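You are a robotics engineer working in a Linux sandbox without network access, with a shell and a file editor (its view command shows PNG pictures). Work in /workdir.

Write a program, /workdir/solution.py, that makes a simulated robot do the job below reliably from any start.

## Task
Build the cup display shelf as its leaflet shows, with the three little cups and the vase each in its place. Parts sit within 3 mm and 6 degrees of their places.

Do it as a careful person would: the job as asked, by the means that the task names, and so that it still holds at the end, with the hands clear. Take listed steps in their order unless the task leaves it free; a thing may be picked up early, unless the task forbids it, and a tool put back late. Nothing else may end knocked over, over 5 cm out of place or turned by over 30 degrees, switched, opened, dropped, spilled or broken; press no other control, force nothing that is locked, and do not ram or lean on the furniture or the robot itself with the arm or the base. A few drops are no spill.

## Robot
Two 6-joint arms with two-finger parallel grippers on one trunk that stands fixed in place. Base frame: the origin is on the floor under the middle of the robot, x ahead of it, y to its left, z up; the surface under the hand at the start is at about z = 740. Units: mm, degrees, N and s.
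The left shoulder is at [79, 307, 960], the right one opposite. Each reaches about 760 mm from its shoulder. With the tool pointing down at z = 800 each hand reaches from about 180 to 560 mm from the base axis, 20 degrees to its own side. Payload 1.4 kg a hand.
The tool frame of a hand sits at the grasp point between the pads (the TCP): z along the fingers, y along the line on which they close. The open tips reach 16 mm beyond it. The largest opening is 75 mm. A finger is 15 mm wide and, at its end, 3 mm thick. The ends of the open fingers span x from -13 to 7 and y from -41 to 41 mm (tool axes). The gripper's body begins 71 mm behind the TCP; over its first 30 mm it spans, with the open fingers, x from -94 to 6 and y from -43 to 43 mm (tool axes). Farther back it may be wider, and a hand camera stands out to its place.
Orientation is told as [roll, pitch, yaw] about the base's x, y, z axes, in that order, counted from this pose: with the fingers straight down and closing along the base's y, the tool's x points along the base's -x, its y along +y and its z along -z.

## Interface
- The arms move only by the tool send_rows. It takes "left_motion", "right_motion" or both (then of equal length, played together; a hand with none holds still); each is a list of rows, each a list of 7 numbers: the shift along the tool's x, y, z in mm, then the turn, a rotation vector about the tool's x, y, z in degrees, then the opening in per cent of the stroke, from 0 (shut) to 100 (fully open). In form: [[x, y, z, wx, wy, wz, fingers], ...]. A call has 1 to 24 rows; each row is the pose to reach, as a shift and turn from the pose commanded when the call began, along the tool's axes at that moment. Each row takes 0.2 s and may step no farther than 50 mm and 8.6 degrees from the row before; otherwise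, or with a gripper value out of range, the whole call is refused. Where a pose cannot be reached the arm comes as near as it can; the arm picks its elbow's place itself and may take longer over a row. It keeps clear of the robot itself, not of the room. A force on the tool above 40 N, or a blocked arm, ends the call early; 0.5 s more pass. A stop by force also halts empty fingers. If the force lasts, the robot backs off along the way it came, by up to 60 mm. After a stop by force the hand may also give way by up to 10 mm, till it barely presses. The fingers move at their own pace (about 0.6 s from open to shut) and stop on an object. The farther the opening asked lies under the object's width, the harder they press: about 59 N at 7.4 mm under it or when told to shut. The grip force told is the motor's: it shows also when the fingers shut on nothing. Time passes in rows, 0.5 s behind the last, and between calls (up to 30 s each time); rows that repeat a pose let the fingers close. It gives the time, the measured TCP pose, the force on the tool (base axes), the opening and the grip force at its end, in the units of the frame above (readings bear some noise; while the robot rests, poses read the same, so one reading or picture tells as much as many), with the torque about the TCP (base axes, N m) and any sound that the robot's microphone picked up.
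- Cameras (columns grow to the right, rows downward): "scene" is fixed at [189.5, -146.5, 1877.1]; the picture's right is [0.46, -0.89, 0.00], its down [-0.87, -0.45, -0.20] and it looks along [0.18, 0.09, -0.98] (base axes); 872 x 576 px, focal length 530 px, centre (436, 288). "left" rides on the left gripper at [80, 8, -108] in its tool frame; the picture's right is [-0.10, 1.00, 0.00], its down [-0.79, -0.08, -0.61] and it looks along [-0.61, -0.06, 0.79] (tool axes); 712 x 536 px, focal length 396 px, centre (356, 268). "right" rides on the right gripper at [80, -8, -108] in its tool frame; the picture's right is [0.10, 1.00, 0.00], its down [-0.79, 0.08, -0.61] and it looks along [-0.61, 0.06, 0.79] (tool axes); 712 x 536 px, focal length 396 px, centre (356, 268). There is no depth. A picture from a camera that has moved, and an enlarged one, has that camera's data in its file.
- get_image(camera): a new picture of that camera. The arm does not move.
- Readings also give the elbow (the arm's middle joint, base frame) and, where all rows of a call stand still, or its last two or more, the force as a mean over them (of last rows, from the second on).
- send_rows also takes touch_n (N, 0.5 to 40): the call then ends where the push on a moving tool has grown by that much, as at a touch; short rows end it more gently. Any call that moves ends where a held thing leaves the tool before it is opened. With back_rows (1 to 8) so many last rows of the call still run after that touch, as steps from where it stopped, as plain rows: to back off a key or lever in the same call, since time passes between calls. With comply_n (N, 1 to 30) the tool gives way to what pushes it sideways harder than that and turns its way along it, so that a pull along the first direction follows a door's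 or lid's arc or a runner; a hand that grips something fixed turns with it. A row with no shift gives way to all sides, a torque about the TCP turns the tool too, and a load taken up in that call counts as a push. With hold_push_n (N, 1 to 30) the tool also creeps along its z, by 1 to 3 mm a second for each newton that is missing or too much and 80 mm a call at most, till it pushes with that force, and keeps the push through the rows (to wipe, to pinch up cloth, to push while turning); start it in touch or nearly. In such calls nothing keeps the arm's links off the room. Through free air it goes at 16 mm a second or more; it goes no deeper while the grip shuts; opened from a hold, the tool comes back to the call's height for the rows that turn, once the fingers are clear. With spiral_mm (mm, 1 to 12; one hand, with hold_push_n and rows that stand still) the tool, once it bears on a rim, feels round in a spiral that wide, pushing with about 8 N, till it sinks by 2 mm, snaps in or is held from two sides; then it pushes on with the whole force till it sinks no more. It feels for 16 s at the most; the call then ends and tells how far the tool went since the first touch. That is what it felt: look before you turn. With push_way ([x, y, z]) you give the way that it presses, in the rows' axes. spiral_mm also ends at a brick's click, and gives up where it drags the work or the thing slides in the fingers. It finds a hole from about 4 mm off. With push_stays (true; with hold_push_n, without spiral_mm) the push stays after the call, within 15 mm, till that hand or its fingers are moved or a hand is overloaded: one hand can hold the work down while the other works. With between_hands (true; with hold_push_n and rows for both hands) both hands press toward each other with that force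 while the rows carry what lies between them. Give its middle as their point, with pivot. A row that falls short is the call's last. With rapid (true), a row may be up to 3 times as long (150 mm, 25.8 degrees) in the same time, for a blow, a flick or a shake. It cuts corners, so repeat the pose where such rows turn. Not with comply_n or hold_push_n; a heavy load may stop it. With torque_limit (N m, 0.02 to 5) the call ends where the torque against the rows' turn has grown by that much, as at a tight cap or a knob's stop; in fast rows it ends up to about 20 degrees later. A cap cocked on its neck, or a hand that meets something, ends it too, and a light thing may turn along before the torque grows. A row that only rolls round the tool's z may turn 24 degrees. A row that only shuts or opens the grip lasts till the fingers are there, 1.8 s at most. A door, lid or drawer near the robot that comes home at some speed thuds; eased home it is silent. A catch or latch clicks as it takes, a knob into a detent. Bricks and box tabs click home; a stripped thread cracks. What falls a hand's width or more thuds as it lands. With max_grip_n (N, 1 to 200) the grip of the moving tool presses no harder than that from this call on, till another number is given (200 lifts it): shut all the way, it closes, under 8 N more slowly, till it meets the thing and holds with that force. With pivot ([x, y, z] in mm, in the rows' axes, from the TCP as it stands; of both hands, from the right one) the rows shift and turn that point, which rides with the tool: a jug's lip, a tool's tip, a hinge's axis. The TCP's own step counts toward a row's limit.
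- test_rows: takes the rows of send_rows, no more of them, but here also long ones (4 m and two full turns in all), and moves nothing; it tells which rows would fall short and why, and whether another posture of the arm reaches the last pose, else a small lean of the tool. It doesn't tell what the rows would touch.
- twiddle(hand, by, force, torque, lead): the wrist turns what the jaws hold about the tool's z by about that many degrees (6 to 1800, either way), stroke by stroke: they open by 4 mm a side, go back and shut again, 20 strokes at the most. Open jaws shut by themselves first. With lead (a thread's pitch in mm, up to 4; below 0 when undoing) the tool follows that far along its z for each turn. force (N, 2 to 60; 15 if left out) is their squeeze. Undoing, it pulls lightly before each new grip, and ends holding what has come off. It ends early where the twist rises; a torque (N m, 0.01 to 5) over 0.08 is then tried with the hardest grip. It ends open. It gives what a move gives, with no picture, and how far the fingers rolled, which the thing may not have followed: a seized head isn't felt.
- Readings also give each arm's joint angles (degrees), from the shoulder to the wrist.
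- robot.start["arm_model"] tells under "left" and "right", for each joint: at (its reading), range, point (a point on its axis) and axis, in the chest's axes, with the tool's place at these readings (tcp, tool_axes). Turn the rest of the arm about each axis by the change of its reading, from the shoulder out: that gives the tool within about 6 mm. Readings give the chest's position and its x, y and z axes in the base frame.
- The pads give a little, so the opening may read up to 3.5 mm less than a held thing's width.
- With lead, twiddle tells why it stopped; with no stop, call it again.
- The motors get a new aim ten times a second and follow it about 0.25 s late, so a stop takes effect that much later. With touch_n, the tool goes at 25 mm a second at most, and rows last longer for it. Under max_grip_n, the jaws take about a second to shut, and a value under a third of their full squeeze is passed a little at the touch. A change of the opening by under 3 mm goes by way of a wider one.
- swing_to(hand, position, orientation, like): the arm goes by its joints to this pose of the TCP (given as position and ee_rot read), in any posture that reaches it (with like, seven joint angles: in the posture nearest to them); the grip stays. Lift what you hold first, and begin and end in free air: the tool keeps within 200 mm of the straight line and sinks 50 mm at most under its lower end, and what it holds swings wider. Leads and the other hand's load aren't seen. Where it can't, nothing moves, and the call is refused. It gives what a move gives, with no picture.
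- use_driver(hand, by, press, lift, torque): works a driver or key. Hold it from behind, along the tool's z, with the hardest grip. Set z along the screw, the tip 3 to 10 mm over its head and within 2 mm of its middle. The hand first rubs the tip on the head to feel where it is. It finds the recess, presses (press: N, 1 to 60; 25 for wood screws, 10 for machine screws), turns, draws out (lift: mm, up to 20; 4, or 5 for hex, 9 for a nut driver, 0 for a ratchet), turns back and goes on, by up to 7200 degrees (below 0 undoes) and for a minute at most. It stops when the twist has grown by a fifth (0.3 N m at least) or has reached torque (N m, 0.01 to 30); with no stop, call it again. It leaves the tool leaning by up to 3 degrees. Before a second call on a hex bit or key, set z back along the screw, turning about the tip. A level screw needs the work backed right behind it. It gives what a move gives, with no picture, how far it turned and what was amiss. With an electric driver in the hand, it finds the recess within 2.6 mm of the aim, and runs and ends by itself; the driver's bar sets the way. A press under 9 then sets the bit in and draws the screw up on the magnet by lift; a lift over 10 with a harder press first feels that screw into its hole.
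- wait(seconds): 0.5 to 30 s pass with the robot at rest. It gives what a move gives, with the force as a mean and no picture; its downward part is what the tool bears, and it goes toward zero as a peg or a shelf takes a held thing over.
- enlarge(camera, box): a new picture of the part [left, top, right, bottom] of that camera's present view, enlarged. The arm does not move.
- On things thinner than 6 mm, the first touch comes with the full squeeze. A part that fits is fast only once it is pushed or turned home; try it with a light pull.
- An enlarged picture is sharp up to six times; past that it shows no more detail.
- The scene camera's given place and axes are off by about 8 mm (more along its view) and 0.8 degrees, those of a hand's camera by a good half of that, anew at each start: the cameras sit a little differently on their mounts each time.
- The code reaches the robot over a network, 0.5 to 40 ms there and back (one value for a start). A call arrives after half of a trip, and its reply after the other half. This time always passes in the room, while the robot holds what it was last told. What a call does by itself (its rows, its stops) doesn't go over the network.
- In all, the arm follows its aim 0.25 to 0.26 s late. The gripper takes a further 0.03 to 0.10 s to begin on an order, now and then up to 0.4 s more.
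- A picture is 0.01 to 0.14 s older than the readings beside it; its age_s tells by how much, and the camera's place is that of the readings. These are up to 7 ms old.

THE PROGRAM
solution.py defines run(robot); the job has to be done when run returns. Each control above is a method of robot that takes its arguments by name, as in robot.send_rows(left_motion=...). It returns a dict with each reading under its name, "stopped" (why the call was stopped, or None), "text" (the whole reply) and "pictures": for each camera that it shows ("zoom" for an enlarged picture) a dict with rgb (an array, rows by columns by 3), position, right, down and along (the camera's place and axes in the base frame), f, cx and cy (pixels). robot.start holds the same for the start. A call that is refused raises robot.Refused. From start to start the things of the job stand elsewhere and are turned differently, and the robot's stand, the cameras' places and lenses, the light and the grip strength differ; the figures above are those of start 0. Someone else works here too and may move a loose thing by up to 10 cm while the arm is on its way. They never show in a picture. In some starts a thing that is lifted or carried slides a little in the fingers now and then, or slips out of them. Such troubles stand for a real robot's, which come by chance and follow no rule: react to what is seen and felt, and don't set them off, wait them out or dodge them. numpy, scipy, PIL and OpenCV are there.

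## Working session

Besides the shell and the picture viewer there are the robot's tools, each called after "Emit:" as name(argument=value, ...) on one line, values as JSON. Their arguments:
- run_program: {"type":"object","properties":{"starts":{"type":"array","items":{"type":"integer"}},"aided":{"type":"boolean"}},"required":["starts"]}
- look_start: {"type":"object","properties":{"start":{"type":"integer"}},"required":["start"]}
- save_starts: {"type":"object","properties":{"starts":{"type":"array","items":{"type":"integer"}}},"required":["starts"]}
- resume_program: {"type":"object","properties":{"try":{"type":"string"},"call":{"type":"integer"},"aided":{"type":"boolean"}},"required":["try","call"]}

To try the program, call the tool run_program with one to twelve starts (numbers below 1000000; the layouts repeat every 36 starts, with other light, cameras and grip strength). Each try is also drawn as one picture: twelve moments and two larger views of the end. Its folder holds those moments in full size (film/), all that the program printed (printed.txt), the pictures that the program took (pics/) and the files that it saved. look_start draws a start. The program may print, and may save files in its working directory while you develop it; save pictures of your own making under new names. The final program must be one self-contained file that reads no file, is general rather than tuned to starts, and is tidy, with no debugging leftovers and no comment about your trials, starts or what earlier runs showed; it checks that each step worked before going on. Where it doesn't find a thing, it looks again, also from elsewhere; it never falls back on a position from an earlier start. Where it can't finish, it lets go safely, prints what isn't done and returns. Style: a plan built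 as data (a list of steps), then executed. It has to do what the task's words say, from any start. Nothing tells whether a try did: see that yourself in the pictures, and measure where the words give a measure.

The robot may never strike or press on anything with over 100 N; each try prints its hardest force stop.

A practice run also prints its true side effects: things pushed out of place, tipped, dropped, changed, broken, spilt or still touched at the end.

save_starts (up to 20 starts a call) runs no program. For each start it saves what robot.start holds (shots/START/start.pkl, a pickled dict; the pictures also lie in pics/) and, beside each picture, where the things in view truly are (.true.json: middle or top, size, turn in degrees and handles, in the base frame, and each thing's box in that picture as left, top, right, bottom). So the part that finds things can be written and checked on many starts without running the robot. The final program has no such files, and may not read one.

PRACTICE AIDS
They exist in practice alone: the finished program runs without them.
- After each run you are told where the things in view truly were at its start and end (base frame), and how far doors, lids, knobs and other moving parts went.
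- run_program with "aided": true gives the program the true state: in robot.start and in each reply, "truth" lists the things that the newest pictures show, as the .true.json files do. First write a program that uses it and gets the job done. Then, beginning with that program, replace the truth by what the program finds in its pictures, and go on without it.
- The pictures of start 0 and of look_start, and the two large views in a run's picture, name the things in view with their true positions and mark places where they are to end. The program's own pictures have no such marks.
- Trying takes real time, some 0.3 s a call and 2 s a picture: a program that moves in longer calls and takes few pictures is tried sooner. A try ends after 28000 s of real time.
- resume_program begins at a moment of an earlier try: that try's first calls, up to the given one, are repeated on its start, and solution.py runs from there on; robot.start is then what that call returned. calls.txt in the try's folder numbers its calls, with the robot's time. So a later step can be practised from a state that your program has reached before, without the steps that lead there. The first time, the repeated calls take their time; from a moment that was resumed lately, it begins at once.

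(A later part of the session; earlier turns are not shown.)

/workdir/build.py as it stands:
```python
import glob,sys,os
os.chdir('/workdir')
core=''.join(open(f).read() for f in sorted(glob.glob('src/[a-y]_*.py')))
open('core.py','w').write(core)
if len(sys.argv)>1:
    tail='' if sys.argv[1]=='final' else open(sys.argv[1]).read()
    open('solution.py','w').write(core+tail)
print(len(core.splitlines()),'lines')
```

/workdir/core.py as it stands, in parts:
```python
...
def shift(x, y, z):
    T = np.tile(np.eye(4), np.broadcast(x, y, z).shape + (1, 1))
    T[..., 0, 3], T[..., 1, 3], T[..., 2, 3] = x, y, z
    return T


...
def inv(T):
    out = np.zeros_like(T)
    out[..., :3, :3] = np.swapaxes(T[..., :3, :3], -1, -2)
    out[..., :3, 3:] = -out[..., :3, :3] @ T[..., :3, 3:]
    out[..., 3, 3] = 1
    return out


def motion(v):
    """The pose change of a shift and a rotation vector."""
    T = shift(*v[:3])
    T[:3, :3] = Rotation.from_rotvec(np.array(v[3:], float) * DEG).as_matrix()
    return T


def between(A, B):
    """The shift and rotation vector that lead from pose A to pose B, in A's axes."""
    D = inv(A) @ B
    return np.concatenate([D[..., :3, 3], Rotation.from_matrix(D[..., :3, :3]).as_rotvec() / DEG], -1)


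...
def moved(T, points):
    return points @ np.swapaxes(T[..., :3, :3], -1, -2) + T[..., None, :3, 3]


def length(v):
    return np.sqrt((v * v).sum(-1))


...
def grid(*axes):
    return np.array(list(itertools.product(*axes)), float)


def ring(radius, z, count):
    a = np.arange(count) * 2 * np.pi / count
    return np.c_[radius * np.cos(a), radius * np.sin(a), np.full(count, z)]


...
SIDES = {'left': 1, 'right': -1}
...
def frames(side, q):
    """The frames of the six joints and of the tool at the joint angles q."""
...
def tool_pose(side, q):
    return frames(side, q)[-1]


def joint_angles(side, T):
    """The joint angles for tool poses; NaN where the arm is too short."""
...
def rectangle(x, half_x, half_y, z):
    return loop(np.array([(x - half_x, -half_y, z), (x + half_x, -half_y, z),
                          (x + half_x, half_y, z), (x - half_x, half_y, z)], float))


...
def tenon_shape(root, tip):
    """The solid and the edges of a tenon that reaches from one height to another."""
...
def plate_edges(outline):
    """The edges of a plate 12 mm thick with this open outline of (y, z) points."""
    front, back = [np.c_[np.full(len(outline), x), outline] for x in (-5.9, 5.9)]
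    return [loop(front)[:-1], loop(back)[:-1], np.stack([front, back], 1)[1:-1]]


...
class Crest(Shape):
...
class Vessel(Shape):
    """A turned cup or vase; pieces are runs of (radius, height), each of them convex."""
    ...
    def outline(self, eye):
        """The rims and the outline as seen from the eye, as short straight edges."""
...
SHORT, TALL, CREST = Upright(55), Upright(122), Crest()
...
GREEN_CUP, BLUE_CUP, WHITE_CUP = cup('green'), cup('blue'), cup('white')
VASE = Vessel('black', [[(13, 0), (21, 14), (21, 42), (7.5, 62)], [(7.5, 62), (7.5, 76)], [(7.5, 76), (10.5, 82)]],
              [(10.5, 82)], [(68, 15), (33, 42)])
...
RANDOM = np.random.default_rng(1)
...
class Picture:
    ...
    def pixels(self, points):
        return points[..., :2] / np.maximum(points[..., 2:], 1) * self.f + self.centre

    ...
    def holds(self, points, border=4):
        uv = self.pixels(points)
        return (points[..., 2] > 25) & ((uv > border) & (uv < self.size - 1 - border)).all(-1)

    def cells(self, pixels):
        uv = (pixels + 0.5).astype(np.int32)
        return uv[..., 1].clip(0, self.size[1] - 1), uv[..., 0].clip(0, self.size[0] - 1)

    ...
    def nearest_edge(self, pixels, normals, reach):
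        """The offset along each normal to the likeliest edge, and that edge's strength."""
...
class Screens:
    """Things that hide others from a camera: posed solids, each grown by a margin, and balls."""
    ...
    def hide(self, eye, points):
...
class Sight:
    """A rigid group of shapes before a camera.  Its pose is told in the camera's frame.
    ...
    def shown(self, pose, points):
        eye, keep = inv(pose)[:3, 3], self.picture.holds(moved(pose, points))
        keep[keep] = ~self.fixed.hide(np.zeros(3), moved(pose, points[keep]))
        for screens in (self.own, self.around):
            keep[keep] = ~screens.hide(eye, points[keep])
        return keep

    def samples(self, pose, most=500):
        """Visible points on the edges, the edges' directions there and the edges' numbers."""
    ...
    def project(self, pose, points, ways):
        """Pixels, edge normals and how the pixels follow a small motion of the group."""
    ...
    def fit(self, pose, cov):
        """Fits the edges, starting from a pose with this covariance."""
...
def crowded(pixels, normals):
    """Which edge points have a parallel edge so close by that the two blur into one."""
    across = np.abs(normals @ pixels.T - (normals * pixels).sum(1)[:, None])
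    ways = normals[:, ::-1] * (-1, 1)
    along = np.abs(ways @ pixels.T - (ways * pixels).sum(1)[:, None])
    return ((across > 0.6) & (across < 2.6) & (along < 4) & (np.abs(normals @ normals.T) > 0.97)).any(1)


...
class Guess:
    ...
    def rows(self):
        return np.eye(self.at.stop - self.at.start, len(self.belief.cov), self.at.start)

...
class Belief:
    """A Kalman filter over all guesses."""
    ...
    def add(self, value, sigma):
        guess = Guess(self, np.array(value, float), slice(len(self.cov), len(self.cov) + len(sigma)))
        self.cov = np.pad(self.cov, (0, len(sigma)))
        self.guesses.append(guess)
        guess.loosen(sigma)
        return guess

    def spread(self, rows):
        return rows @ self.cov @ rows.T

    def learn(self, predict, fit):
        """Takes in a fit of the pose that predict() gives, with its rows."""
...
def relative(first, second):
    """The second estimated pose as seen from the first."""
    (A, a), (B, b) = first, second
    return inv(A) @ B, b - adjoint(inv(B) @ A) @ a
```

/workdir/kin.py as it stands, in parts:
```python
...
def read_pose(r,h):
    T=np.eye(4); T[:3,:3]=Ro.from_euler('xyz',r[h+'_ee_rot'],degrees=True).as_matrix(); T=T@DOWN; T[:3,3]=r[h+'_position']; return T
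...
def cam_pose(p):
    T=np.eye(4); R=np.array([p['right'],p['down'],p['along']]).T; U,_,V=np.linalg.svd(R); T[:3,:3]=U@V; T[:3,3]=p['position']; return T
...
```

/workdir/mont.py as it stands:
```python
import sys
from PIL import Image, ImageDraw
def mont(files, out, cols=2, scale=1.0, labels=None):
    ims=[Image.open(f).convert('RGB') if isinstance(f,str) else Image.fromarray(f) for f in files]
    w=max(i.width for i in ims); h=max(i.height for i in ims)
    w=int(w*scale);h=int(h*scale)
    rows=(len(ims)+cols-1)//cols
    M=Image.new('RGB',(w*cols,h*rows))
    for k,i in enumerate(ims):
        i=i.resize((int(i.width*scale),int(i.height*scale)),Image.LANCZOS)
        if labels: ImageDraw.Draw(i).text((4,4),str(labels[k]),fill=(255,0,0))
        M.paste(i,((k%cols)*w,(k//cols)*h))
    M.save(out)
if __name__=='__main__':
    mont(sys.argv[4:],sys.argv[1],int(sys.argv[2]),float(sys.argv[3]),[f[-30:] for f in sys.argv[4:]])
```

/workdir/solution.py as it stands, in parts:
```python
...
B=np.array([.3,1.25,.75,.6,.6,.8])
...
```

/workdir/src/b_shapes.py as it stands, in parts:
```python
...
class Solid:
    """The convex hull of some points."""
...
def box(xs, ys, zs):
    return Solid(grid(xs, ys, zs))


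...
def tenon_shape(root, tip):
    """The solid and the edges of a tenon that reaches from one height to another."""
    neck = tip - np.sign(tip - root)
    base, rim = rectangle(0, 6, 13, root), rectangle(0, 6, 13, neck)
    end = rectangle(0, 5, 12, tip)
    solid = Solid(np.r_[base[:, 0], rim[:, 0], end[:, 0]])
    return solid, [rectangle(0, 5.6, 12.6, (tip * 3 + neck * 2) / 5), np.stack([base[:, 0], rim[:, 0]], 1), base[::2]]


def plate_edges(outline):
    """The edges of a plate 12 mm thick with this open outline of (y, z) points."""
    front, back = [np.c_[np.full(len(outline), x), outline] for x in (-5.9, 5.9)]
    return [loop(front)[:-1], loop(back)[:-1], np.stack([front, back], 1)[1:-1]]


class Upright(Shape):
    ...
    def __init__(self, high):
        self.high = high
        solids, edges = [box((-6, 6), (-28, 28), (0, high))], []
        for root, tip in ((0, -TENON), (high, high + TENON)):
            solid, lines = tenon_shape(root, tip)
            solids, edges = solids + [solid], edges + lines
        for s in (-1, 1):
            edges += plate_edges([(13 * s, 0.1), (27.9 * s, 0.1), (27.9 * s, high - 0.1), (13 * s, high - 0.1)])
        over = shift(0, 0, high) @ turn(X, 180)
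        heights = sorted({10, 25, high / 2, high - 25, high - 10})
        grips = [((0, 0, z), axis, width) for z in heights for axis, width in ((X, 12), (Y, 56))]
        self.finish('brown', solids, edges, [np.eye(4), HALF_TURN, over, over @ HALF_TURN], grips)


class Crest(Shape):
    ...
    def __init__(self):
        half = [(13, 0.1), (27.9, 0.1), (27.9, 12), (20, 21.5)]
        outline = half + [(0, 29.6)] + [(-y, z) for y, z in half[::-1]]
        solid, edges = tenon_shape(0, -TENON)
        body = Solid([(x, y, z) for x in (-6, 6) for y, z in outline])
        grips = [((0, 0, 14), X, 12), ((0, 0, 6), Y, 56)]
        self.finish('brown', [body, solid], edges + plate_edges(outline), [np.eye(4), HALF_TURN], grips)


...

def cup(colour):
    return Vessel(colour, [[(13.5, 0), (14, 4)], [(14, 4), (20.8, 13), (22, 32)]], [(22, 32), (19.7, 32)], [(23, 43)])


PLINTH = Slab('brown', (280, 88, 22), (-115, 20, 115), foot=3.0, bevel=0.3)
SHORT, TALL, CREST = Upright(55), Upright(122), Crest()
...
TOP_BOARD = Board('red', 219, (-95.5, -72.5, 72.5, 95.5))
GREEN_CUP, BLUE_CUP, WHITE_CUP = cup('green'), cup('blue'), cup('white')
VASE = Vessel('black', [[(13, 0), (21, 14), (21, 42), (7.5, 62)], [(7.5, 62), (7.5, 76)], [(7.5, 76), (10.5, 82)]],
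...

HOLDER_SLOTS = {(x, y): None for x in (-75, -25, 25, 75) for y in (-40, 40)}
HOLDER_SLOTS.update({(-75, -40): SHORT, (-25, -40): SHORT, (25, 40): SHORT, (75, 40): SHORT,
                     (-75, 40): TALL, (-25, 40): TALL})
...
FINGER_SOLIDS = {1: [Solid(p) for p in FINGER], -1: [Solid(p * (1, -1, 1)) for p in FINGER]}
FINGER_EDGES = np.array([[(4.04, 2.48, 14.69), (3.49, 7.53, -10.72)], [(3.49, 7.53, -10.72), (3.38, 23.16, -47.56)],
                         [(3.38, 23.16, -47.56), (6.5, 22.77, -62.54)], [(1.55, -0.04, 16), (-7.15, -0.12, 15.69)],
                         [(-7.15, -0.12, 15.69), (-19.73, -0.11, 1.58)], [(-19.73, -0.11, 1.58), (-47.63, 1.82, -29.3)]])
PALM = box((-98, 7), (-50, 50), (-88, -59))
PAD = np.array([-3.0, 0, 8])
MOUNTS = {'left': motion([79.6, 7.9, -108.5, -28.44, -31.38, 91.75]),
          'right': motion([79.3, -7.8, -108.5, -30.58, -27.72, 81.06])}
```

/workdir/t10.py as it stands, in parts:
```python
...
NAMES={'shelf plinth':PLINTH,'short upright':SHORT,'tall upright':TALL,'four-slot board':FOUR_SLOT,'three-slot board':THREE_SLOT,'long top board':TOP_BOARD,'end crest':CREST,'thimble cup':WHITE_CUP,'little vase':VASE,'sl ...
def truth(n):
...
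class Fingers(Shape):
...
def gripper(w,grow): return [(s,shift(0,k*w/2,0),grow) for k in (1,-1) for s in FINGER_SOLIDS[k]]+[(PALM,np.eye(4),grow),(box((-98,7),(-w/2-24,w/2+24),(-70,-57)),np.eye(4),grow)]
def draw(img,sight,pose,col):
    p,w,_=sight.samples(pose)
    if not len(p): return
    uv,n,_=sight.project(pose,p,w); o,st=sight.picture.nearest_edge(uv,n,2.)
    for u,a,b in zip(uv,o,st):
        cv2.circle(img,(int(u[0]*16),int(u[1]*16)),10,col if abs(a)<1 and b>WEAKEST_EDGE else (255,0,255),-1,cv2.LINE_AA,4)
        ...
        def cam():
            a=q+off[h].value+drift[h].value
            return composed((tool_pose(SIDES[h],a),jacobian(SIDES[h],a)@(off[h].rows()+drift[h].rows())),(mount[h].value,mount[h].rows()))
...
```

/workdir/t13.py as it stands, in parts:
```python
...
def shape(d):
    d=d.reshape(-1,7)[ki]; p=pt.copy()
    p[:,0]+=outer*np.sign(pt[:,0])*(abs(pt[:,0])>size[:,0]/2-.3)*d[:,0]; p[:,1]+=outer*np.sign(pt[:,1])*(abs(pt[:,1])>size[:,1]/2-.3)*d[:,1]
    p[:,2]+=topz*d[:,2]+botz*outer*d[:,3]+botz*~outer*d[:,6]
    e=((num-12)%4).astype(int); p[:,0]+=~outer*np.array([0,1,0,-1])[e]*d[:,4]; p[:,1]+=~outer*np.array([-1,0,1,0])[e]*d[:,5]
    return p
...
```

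```bash
cd /workdir
cat > t14.py <<'E'
from core import *
from t10 import truth,gripper,draw
import pickle; from meas import gn; from mont import mont
np.set_printoptions(precision=2,suppress=True,linewidth=200)
L=pickle.load(open('runs/004_start3/log.pkl','rb'))
ims,out,parts,mounts=pickle.load(open('tmp/t10.pkl','rb')); F=pickle.load(open('tmp/fits.pkl','rb')); TR=truth(3)
cams={}
for f in F:
    if isinstance(TR[f[3]][0],Slab): cams.setdefault(f[0],(parts[f[3]]@inv(f[4]),f[1]))
cams[22]=cams[21]; cams[32]=cams[31]; cams[34]=cams[33]; cams[36]=cams[35]; cams[26]=cams[25]
PIC={i:Picture(L[i]['pic']) for i in cams}
def fitdims(make,x0,ks,idx,sx=1.5,zs=.15):
    x=np.array(x0,float); V=[]
    for i in idx:
        C,h=cams[i]
        for k in ks:
            g=parts[k]
            ar=Screens([(s,inv(g)@o,1) for kk,((t,_),o) in enumerate(zip(TR,parts)) if kk!=k for s in t.solids]); fx=Screens([(s,inv(mounts[h])@T,gg) for s,T,gg in gripper(75,1.5)])
            if len(Sight(PIC[i],[(make(x),np.eye(4))],ar,fx,g).samples(inv(C)@g)[0])>55: V.append([i,ar,fx,g,inv(C)@g,inv(C)@g])
    for reach in (4,3,3,2,2):
        sh=make(x); shs=[make(x+.05*e) for e in np.eye(len(x))]; rows=[];rhs=[]; n=len(x)+6*len(V)
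        for m,v in enumerate(V):
            i,ar,fx,g,T0,T=v; S=Sight(PIC[i],[(sh,np.eye(4))],ar,fx,g)
            if reach==4: T=v[5]=S.fit(T,np.diag([1,1,zs,.1,.1,1])**2).pose
            p,w,num=S.samples(T); uv,nr,fo=S.project(T,p,w); o,st=PIC[i].nearest_edge(uv,nr,reach*(2 if PIC[i].f>500 else 1)); ok=(st>.3)&~crowded(uv,nr)
            lines=lambda s:s.outline(inv(T)[:3,3]) if s.profile is not None else s.edges
            E=lines(sh); d=E[:,1]-E[:,0]; t=(((p[:,None]-E[:,0])*d).sum(2)/(d*d).sum(1).clip(1e-9)).clip(0,1); j=length(E[:,0]+t[...,None]*d-p[:,None]).argmin(1); t=t[np.arange(len(p)),j][:,None]
            J=np.zeros((len(p),n)); sl=np.einsum('ni,nij->nj',nr,fo); J[:,len(x)+6*m:len(x)+6*m+6]=sl
            for a,s in enumerate(shs):
                E2=lines(s)
                if len(E2)==len(E): D=(E2-E)/.05; J[:,a]=(sl[:,:3]*(D[j,0]*(1-t)+D[j,1]*t)).sum(1)
            wt=ok/np.sqrt(1+(o/reach*2)**2)/.5; rows.append(J*wt[:,None]); rhs.append(o*wt)
            sg=np.array([1,1,zs,.1,.1,1]); rows.append(np.eye(6,n,len(x)+6*m)/sg[:,None]); rhs.append(between(T,T0)/sg)
        rows.append(np.eye(len(x),n)/sx); rhs.append((x0-x)/sx)
        d=np.linalg.lstsq(np.concatenate(rows),np.concatenate(rhs),rcond=None)[0]; x=x+d[:len(x)]
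        for m,v in enumerate(V): v[5]=v[5]@motion(d[len(x)+6*m:len(x)+6*m+6])
    print(len(V),x); o=[]
    for i,ar,fx,g,T0,T in V:
        if PIC[i].f>500 or i==20:
            img=L[i]['pic']['rgb'].copy(); draw(img,Sight(PIC[i],[(make(x),np.eye(4))],ar,fx,g),T,(0,255,0)); u=PIC[i].pixels(moved(T,sh.centre[None]))[0].astype(int); r=int(sh.radius*PIC[i].f/T[2,3]*1.05)
            o.append(cv2.resize(np.pad(img,((400,400),(400,400),(0,0)))[u[1]+400-r:u[1]+400+r,u[0]+400-r:u[0]+400+r],(470,470),interpolation=cv2.INTER_CUBIC))
    return o
ks=lambda s:[k for k,(t,_) in enumerate(TR) if t is s]
idx=[i for i in cams if i not in (9,11,12,13,14,15)]
o=fitdims(lambda x:Vessel('white',[[(x[0],0),(x[1],x[2])],[(x[1],x[2]),(x[3],x[4]),(x[5],32)]],[(x[5],32),(x[6],32)],[]),[14,14.5,4,21.5,13,22.5,20],ks(WHITE_CUP),idx)
o+=fitdims(lambda x:Vessel('black',[[(x[0],0),(x[1],x[2]),(x[3],x[4]),(x[5],x[6])],[(x[5],x[6]),(x[7],x[8])],[(x[7],x[8]),(x[9],82)]],[(x[9],82)],[]),[13,21,14,21,42,7.5,62,7.5,76,10.5],ks(VASE),idx)
def crest(x):
    s=Crest.__new__(Crest); s.profile=None; s.solids=CREST.solids; s.centre=CREST.centre; s.radius=CREST.radius
    half=[(13,x[0]),(x[1],x[0]),(x[1],x[2]),(x[3],x[4])]; ol=half+[(0,x[5])]+[(-y,z) for y,z in half[::-1]]
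    s.edges=np.concatenate(tenon_shape(0,-11)[1]+plate_edges(ol))*(x[6]/5.9,1,1); return s
o+=fitdims(crest,[.1,27.9,12,20,21.5,29.6,5.9],ks(CREST),idx)
def upr(x):
    s=Crest.__new__(Crest); s.profile=None; s.solids=SHORT.solids; s.centre=SHORT.centre; s.radius=SHORT.radius
    base,rim,end=rectangle(0,x[0],x[1],x[2]),rectangle(0,x[0],x[1],x[3]),rectangle(0,x[4],x[5],x[6])
    e=[rim,end,np.stack([base[:,0],rim[:,0]],1),base[::2]]
    for k in (-1,1): e+=[l*(x[8]/5.9,1,1) for l in plate_edges([(13*k,.1),(x[7]*k,.1),(x[7]*k,x[2]),(13*k,x[2])])]
    s.edges=np.concatenate(e); return s
o+=fitdims(upr,[6,13,55,65,5,12,66,27.9,5.9],ks(SHORT),idx)
mont(o[:12],'tmp/v.png',4,1)
E
OMP_NUM_THREADS=1 python t14.py
```

```text
20 [14.92 14.66  2.8  22.39 12.38 23.12 20.45]
3 [15.31 20.59 12.87 20.45 39.47  7.59 60.71  7.75 76.79 11.08]
7 [ 0.96 27.98 11.91 20.08 21.91 30.28  5.88]
32 [ 6.03 13.03 55.04 64.83  4.53 11.56 66.39 27.83  5.73]
```

View /workdir/tmp/v.png

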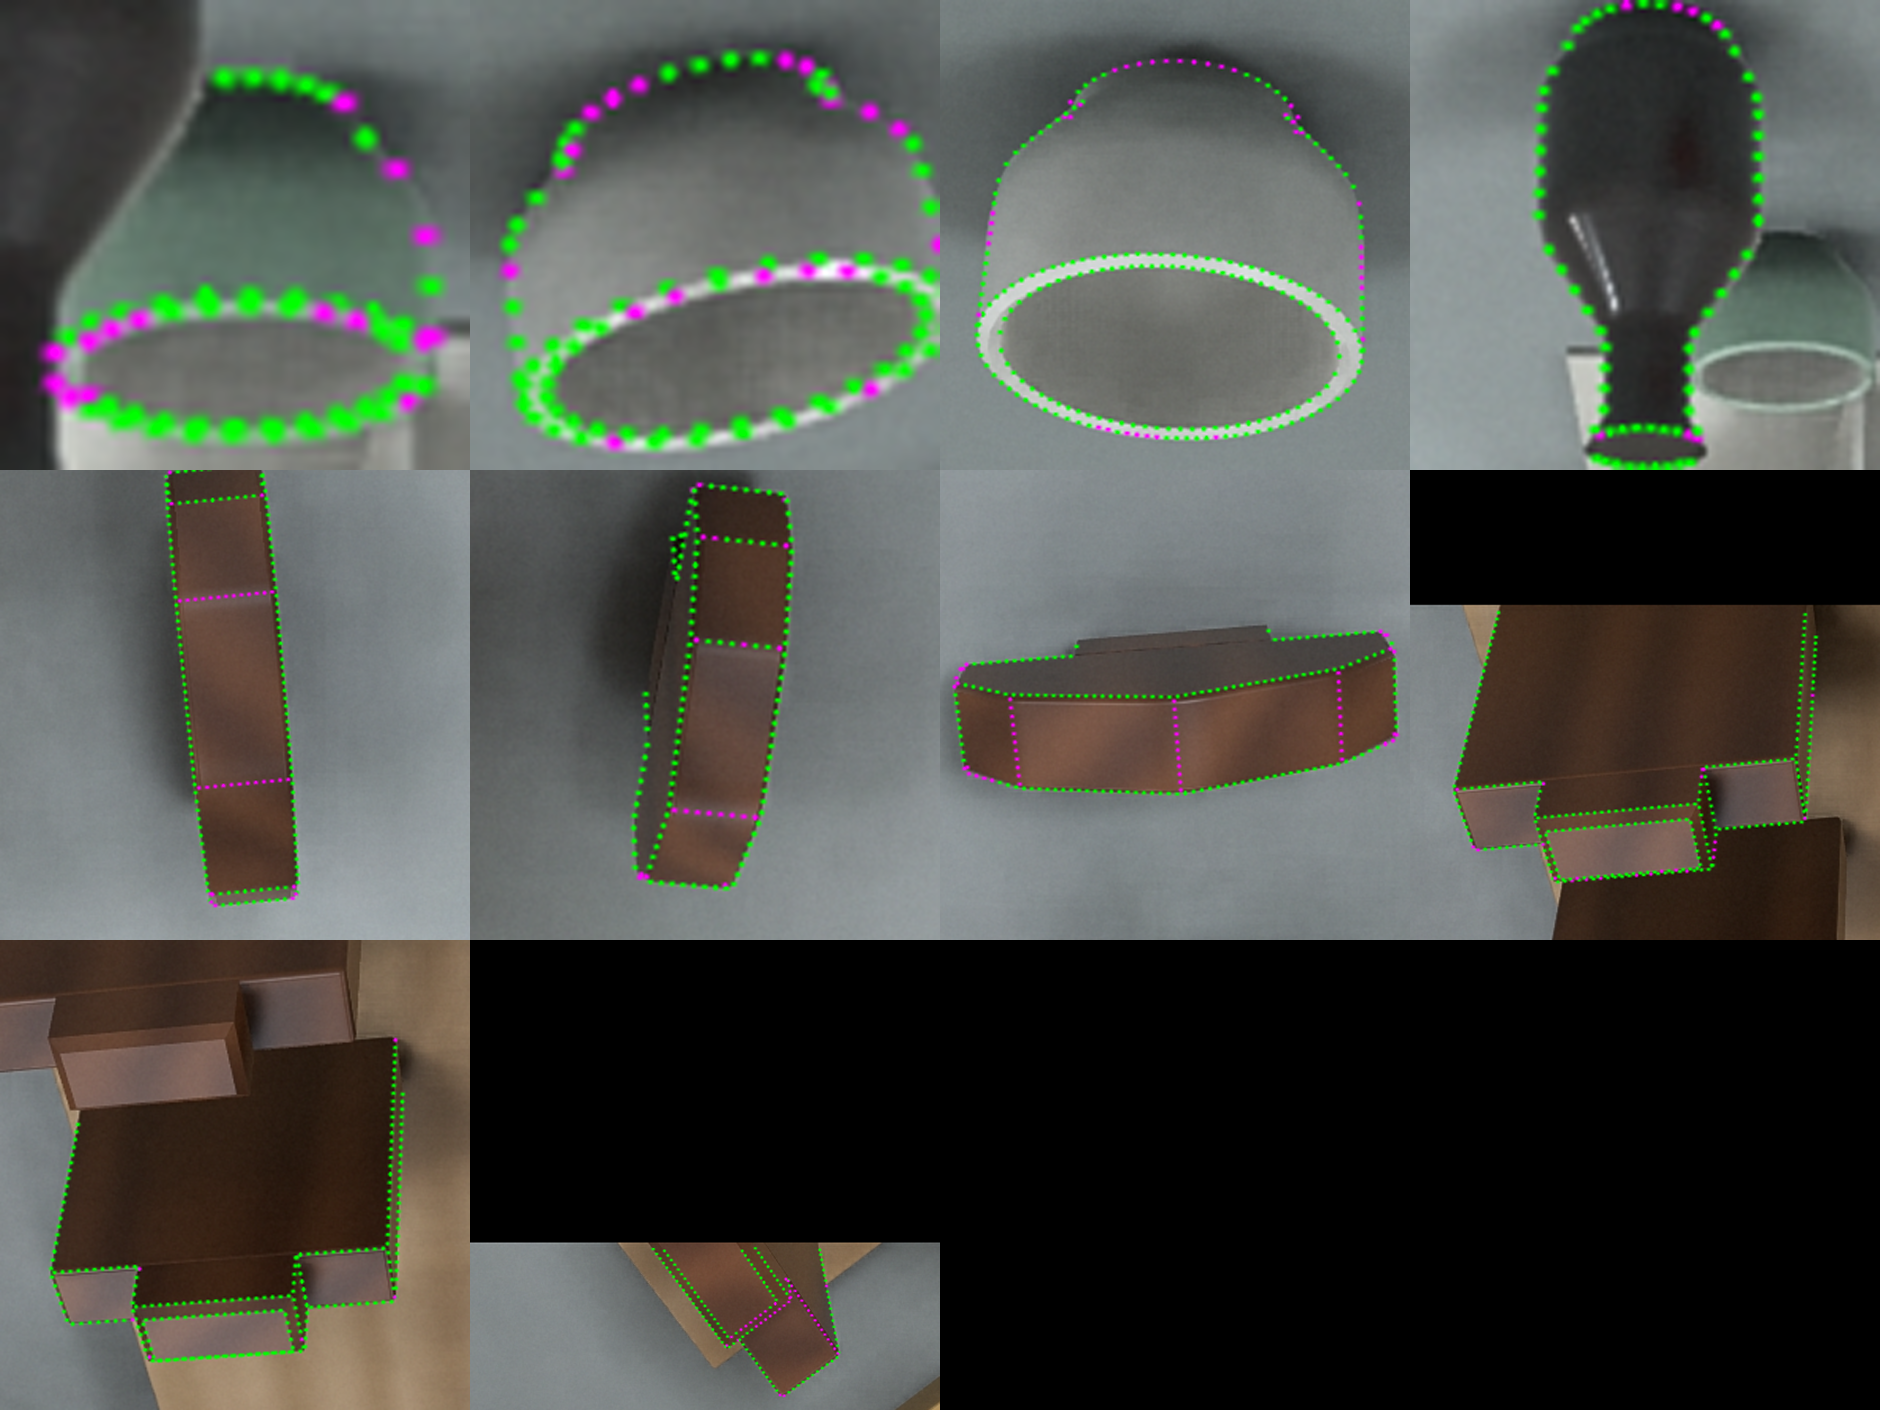

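```bash
cd /workdir; python - <<'E'
s=open('src/b_shapes.py').read()
s=s.replace('''    neck = tip - np.sign(tip - root)
    base, rim = rectangle(0, 6, 13, root), rectangle(0, 6, 13, neck)
    end = rectangle(0, 5, 12, tip)
    solid = Solid(np.r_[base[:, 0], rim[:, 0], end[:, 0]])
    return solid, [rectangle(0, 5.6, 12.6, (tip * 3 + neck * 2) / 5), np.stack([base[:, 0], rim[:, 0]], 1), base[::2]]
''','''    base, rim = rectangle(0, 6, 13, root), rectangle(0, 6, 13, tip - 1.4 * np.sign(tip - root))
    end = rectangle(0, 4.5, 11.5, tip)
    solid = Solid(np.r_[base[:, 0], rim[:, 0], end[:, 0]])
    return solid, [rim, end, np.stack([base[:, 0], rim[:, 0]], 1), base[::2]]
''')
s=s.replace("for x in (-5.9, 5.9)]","for x in (-5.8, 5.8)]").replace("(27.9 * s, 0.1), (27.9 * s, high - 0.1), (13 * s, high - 0.1)","(27.85 * s, 0.1), (27.85 * s, high - 0.1), (13 * s, high - 0.1)")
s=s.replace("half = [(13, 0.1), (27.9, 0.1), (27.9, 12), (20, 21.5)]","half = [(13, 0.5), (27.9, 0.5), (27.9, 11.7), (20, 21.7)]").replace("[(0, 29.6)]","[(0, 30)]")
s=s[:s.index("def cup(colour)")]+s[s.index("PLINTH = Slab"):]
s=s[:s.index("GREEN_CUP, BLUE_CUP")]+'''CUP = Vessel(None, [[(14.8, 0), (14.8, 2.8)], [(14.8, 2.8), (22.4, 12.4), (23, 32)]], [(23, 32), (20.5, 32)], [(22, 45)])
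VASE = Vessel('black', [[(15.3, 0), (20.6, 12.9), (20.6, 39.5), (7.6, 60.7)], [(7.6, 60.7), (7.7, 76.8)],
                        [(7.7, 76.8), (11, 82)]], [(11, 82)], [(68, 15), (32, 41)])
'''+s[s.index("\nHOLDER_SLOTS = "):]
s+='''

def gripper_solids(width):
    fingers = [(solid, shift(0, side * width / 2, 0)) for side in (1, -1) for solid in FINGER_SOLIDS[side]]
    return fingers + [(PALM, np.eye(4))] + [(SLIDER, shift(0, side * width / 2, 0)) for side in (1, -1)]


class Fingers:
    """The outline of the fingers, which tells where a hand's camera sits."""
    profile, solids = None, []

    def __init__(self, width):
        edges = FINGER_EDGES + (0, width / 2, 0)
        self.edges = np.r_[edges, edges * (1, -1, 1)]


def balls(start, end, radius, count):
    return np.c_[np.linspace(start, end, count), np.full(count, radius)]


ARM_BALLS = {0: balls((10, 0, -40), (20, 0, 0), 55, 2),
             1: np.r_[balls((0, 0, 50), (0, 0, 215), 42, 5), [(0, 0, 264, 55)]],
             2: np.r_[[(30, 0, 45, 56)], balls((75, 0, 60), (215, 0, 60), 38, 5)],
             3: np.array([(0, 0, 0, 46), (35, 0, -30, 36), (60, 0, -74, 44)], float),
             6: np.r_[balls((-44, 0, -105), (-44, 0, -180), 35, 4), balls((-5, 0, -122), (67, 0, -122), 9, 7),
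                      [(88, 0, -119, 28), (-78, 0, -102, 26)]]}


def arm_balls(side, q):
    """Balls that cover an arm above its palm: centre and radius."""
    F = frames(side, q)
    centres = np.concatenate([moved(F[j], b[:, :3]) for j, b in ARM_BALLS.items()], -2)
    radii = np.concatenate([b[:, 3] for b in ARM_BALLS.values()])
    return np.concatenate([centres, np.broadcast_to(radii[:, None], centres.shape[:-1] + (1,))], -1)
'''
s=s.replace("PAD = np.array","SLIDER = box((-98, 7), (-23, 23), (-70, -57))\nPAD = np.array")
open('src/b_shapes.py','w').write(s)
E
sed -i 's/WHITE_CUP/CUP/' t10.py; python build.py
cat > t15.py <<'E'
from core import *
from t10 import truth,draw,NAMES
import pickle,kin; from mont import mont
np.set_printoptions(precision=2,suppress=True,linewidth=200)
ST={};ims=[];MT={}
for n in range(18):
    st=pickle.load(open(f'shots/{n}/start.pkl','rb')); TR=truth(n)
    q={h:joint_angles(SIDES[h],kin.read_pose(st,h)) for h in SIDES}
    for c in ('scene','left','right'):
        d=st['pictures'][c]; pic=Picture(d); B=Belief(); cam=B.add(kin.cam_pose(d),[6,6,9,.6,.6,.6] if c=='scene' else [12,12,12,3,3,3])
        bl=np.concatenate([arm_balls(SIDES[h],q[h]) for h in SIDES if h!=c]); bl[:,3]+=10
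        gs=[(s,tool_pose(SIDES[h],q[h])@T,8) for h in SIDES if h!=c for s,T in gripper_solids(75)]
        fx=Screens([(s,inv(MOUNTS[c])@T,7) for s,T in gripper_solids(75)]) if c!='scene' else Screens()
        parts=[(s,B.add(T,[.6,.6,0,0,0,.5] if not isinstance(s,Upright) else [.6,.6,.05,.2,.3,1.5])) for s,T in TR]
        def sight(k):
            s,g=parts[k]; I=inv(g.value)
            return Sight(pic,[(s,np.eye(4))],Screens([(x,I@o.value,-.35) for t,o in parts if o is not g for x in t.solids]+[(a,I@T,m) for a,T,m in gs],np.c_[moved(I,bl[:,:3]),bl[:,3]]),fx,g.value)
        pr=lambda g:relative((cam.value,cam.rows()),(g.value,g.rows()))
        img=d['rgb'].copy(); got=[]
        for m,k in sorted([(-len(sight(k).samples(pr(g)[0])[0]),k) for k,(s,g) in enumerate(parts)]):
            if -m<15: break
            s,g=parts[k]; T,H=pr(g); S=sight(k); f=S.fit(T,B.spread(H))
            if f is None: continue
            if f.match>.65: B.learn(lambda:pr(g),f); got.append((k,S,f))
            MT.setdefault((c=='scene',[a for a,b in NAMES.items() if b is s][0]),[]).append(f.match)
            draw(img,S,f.pose,(0,255,0))
        if c=='scene':
            for b in bl:
                l=moved(inv(cam.value),b[None,:3])[0]
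                if l[2]>60: cv2.circle(img,tuple(pic.pixels(l).astype(int).tolist()),int((b[3]-10)*pic.f/l[2]),(255,0,0),1)
            ims.append(img)
        if len(got)<2: continue
        L=np.log(cv2.GaussianBlur(d['rgb'],(0,0),1).astype(float)+8); hue=np.dstack([L[...,0]-L[...,1],L[...,1]-L[...,2],L[...,1]])
        P=moved(inv(cam.value),grid(np.arange(300,620,12),np.arange(-550,450,12),[740])); P=P[pic.holds(P)]; P=P[~fx.hide(np.zeros(3),P)]; t=hue[pic.cells(pic.pixels(P))]; t=t[(abs(t[:,0]+.05)<.17)&(abs(t[:,1])<.25)&(t[:,2]>4.3)]; tab=np.median(t,0)
        ST.setdefault('tableabs',[]).append(tab[None]); ST.setdefault('table',[]).append(t-tab)
        for k,S,f in got:
            s=parts[k][0]; p=s.skin if s is not CUP else ring(22.6,24,40)
            p=p[S.shown(f.pose,p)]
            if s is CUP: 
                if len(p): ST.setdefault('cup',[]).append(np.median(hue[pic.cells(pic.pixels(moved(f.pose,p)))]-tab,0)[None])
            else: ST.setdefault(s.colour,[]).append(hue[pic.cells(pic.pixels(moved(f.pose,p)))]-tab)
for k,v in MT.items(): print(k,len(v),np.percentile(v,[5,15,50,90]))
for k,v in ST.items(): print(k,*np.percentile(np.concatenate(v),[5,25,50,75,95],axis=0).T)
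import matplotlib; matplotlib.use('Agg'); import matplotlib.pyplot as plt
plt.figure(figsize=(8.7,5.7))
for k,c in dict(brown='brown',red='r',yellow='y',pale='orange',black='k',table='grey').items(): v=np.concatenate(ST[k]); v=v[RANDOM.choice(len(v),1200)]; plt.plot(v[:,0],v[:,1],'.',c=c,ms=2)
v=np.concatenate(ST['cup']); plt.plot(v[:,0],v[:,1],'bx'); plt.savefig('tmp/h.png')
mont([ims[0],ims[2],ims[8],'tmp/h.png'],'tmp/v.png',2,1)
E
OMP_NUM_THREADS=1 python t15.py
```

```text
656 lines
(True, 'slotted parts holder') 18 [0.89 0.91 0.97 0.98]
(True, 'four-slot board') 17 [0.9  0.9  0.94 0.99]
(True, 'three-slot board') 15 [0.88 0.89 0.94 1.  ]
(True, 'shelf plinth') 18 [0.88 0.92 0.97 1.  ]
(True, 'thimble cup') 39 [0.68 0.75 0.91 1.  ]
(True, 'long top board') 17 [0.84 0.9  0.95 0.99]
(True, 'tall upright') 35 [0.67 0.69 0.79 0.9 ]
(True, 'little vase') 8 [0.72 0.73 0.8  0.93]
(True, 'short upright') 63 [0.6  0.65 0.77 0.88]
(True, 'end crest') 31 [0.76 0.78 0.83 0.95]
(False, 'slotted parts holder') 31 [0.91 0.94 0.98 1.  ]
(False, 'short upright') 48 [0.69 0.78 0.86 0.95]
(False, 'end crest') 29 [0.76 0.84 0.88 0.93]
(False, 'shelf plinth') 36 [0.95 0.97 0.99 1.  ]
(False, 'three-slot board') 23 [0.88 0.94 0.97 1.  ]
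(False, 'long top board') 20 [0.81 0.83 0.96 1.  ]
(False, 'thimble cup') 41 [0.68 0.78 0.96 1.  ]
(False, 'little vase') 10 [0.7  0.74 0.87 0.91]
(False, 'tall upright') 16 [0.78 0.85 0.93 0.97]
(False, 'four-slot board') 20 [0.96 0.97 0.99 1.  ]
tableabs [-0.09 -0.06 -0.04 -0.02  0.03] [-0.03  0.    0.02  0.05  0.09] [4.85 4.95 5.01 5.08 5.18]
table [-0.01 -0.    0.    0.01  0.05] [-0.02 -0.01  0.    0.01  0.03] [-0.47 -0.11  0.    0.07  0.22]
pale [0.06 0.19 0.21 0.23 0.26] [0.06 0.2  0.23 0.26 0.29] [-0.9  -0.59 -0.36 -0.11  0.08]
yellow [0.06 0.13 0.19 0.21 0.23] [0.08 0.19 0.33 0.37 0.41] [-0.41 -0.12  0.03  0.11  0.21]
brown [0.04 0.24 0.33 0.37 0.43] [0.01 0.13 0.21 0.27 0.38] [-1.32 -0.99 -0.71 -0.54 -0.27]
cup [-0.14 -0.1  -0.07  0.02  0.03] [-0.21 -0.15  0.02  0.06  0.09] [-0.71 -0.35 -0.2  -0.01  0.13]
red [0.08 0.32 0.57 0.71 0.82] [-0.01  0.01  0.04  0.07  0.1 ] [-0.97 -0.81 -0.67 -0.47 -0.22]
black [-0.01  0.    0.02  0.04  0.09] [-0.01  0.    0.01  0.02  0.06] [-1.25 -0.98 -0.68 -0.45 -0.19]Traceback (most recent call last):
  File "/workdir/t15.py", line 44, in <module>
    import matplotlib; matplotlib.use('Agg'); import matplotlib.pyplot as plt
    ^^^^^^^^^^^^^^^^^
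ModuleNotFoundError: No module named 'matplotlib'
```

View /workdir/tmp/v.png

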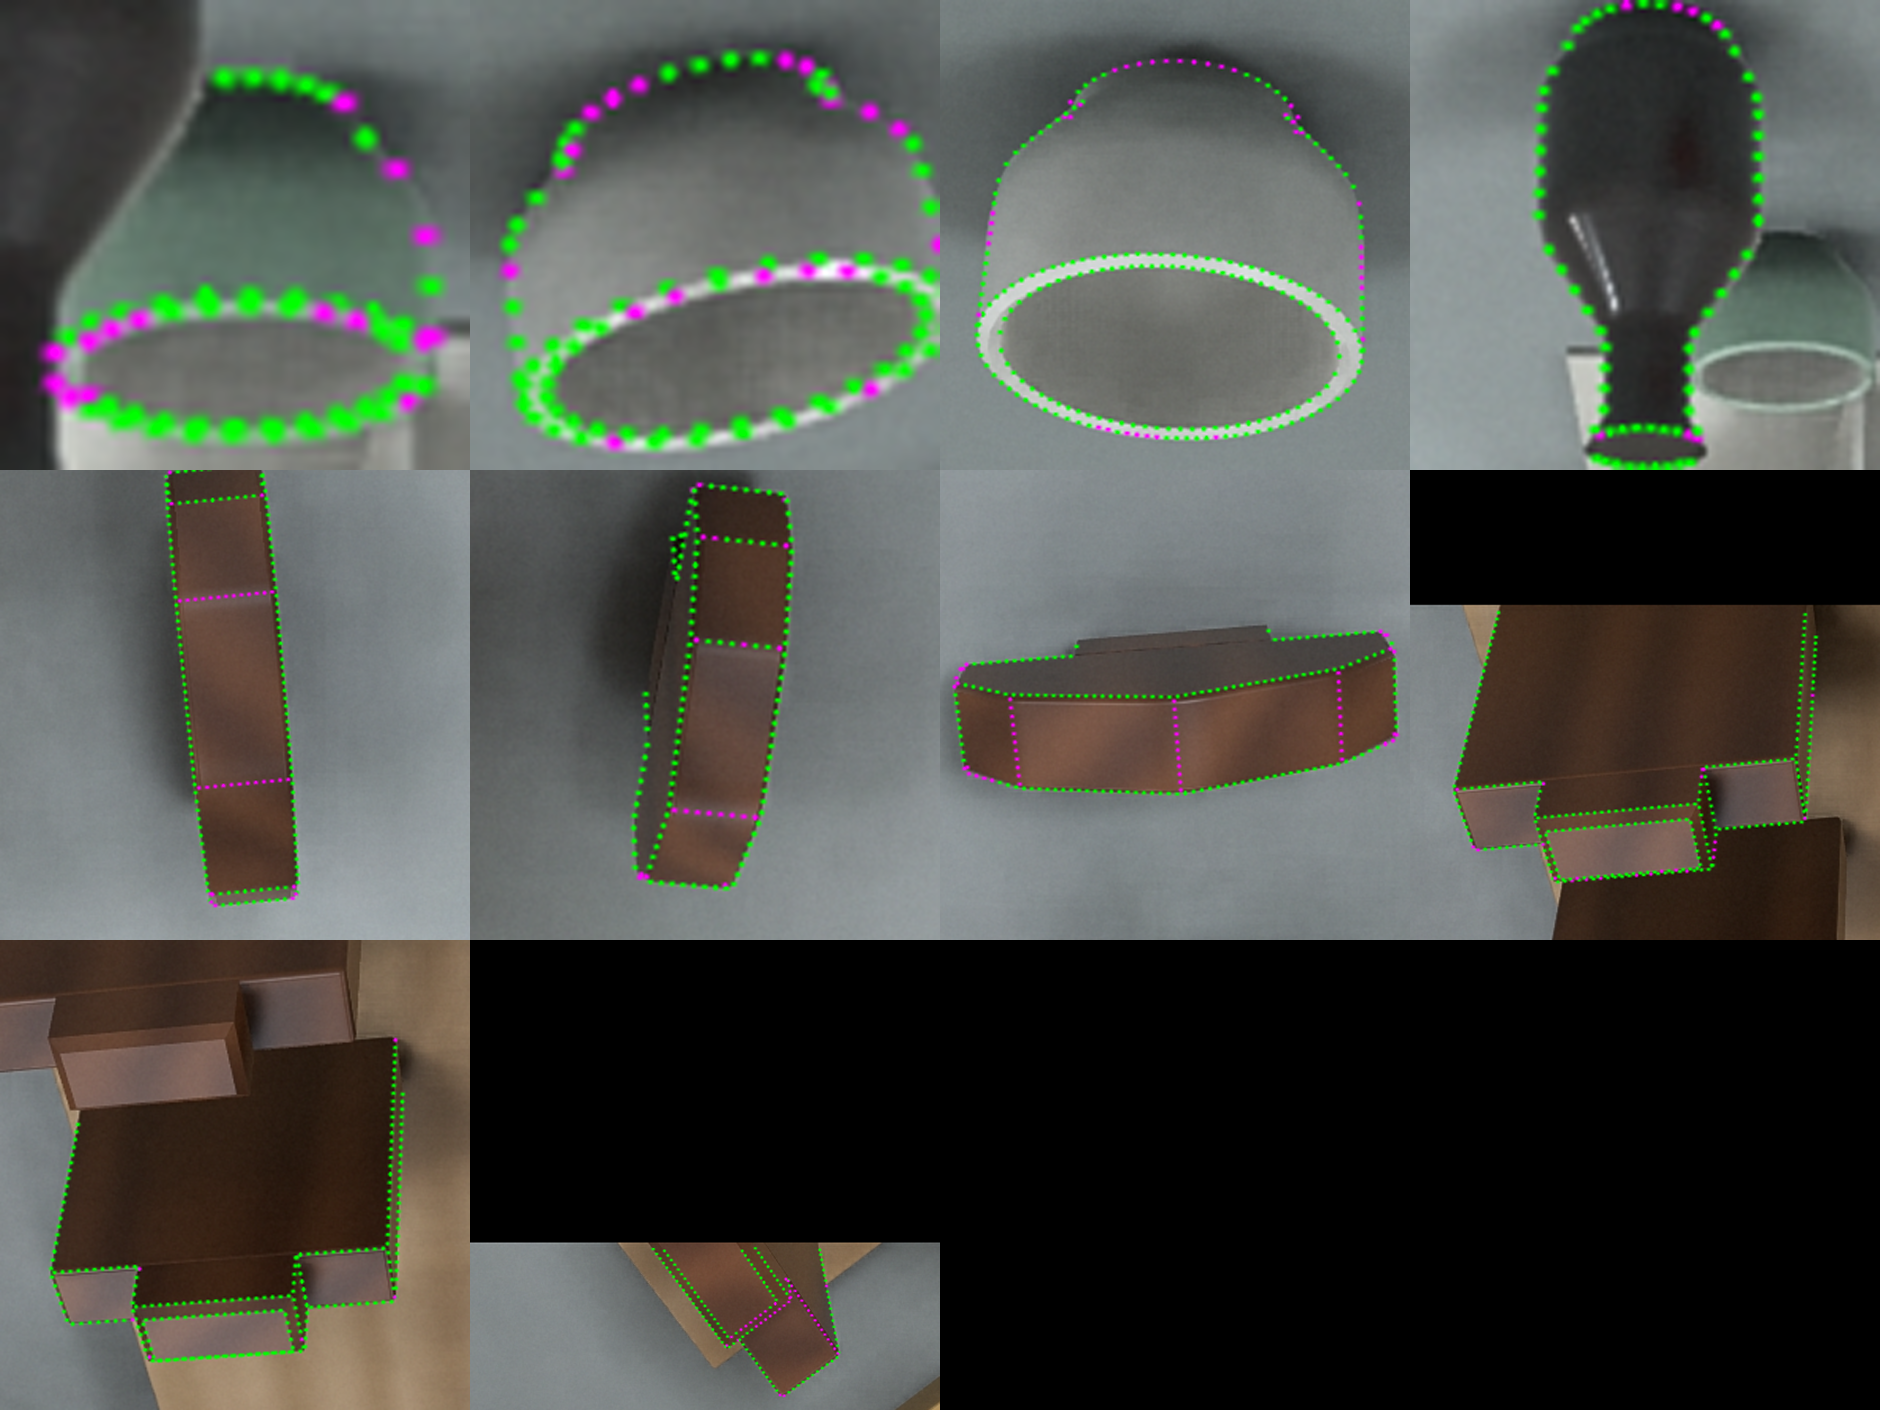

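```bash
cd /workdir; python - <<'E'
s=open('t15.py').read()
s=s[:s.index('import matplotlib')]+'''
im=np.full((576,872,3),255,np.uint8)
for k,c in dict(brown=(120,60,20),red=(255,0,0),yellow=(220,220,0),pale=(255,160,120),black=(0,0,0),table=(128,128,128),cup=(0,0,255)).items():
    v=np.concatenate(ST[k]); v=v[RANDOM.choice(len(v),1500)]
    for a in v: cv2.circle(im,(int(200+a[0]*700),int(380-a[1]*700)),3 if k=='cup' else 1,c,-1)
mont([ims[0],ims[2],ims[8],im],'tmp/v.png',2,1)
'''
s=s.replace("            ims.append(img)","""            for zz in (890,):
                for a,b in rectangle(10,100,400,zz): 
                    l=moved(inv(cam.value),np.linspace(a,b,40)); 
                    for u in pic.pixels(l[l[:,2]>50]): cv2.circle(img,(int(u[0]),int(u[1])),1,(0,255,255),-1)
            ims.append(img)""").replace("for n in range(18)","for n in range(12)").replace("for k,v in MT.items(): print","for k,v in ():print").replace("for k,v in ST.items(): print","for k,v in (): print")
open('t15.py','w').write(s)
E
OMP_NUM_THREADS=1 python t15.py
```

```text
(no output)
```

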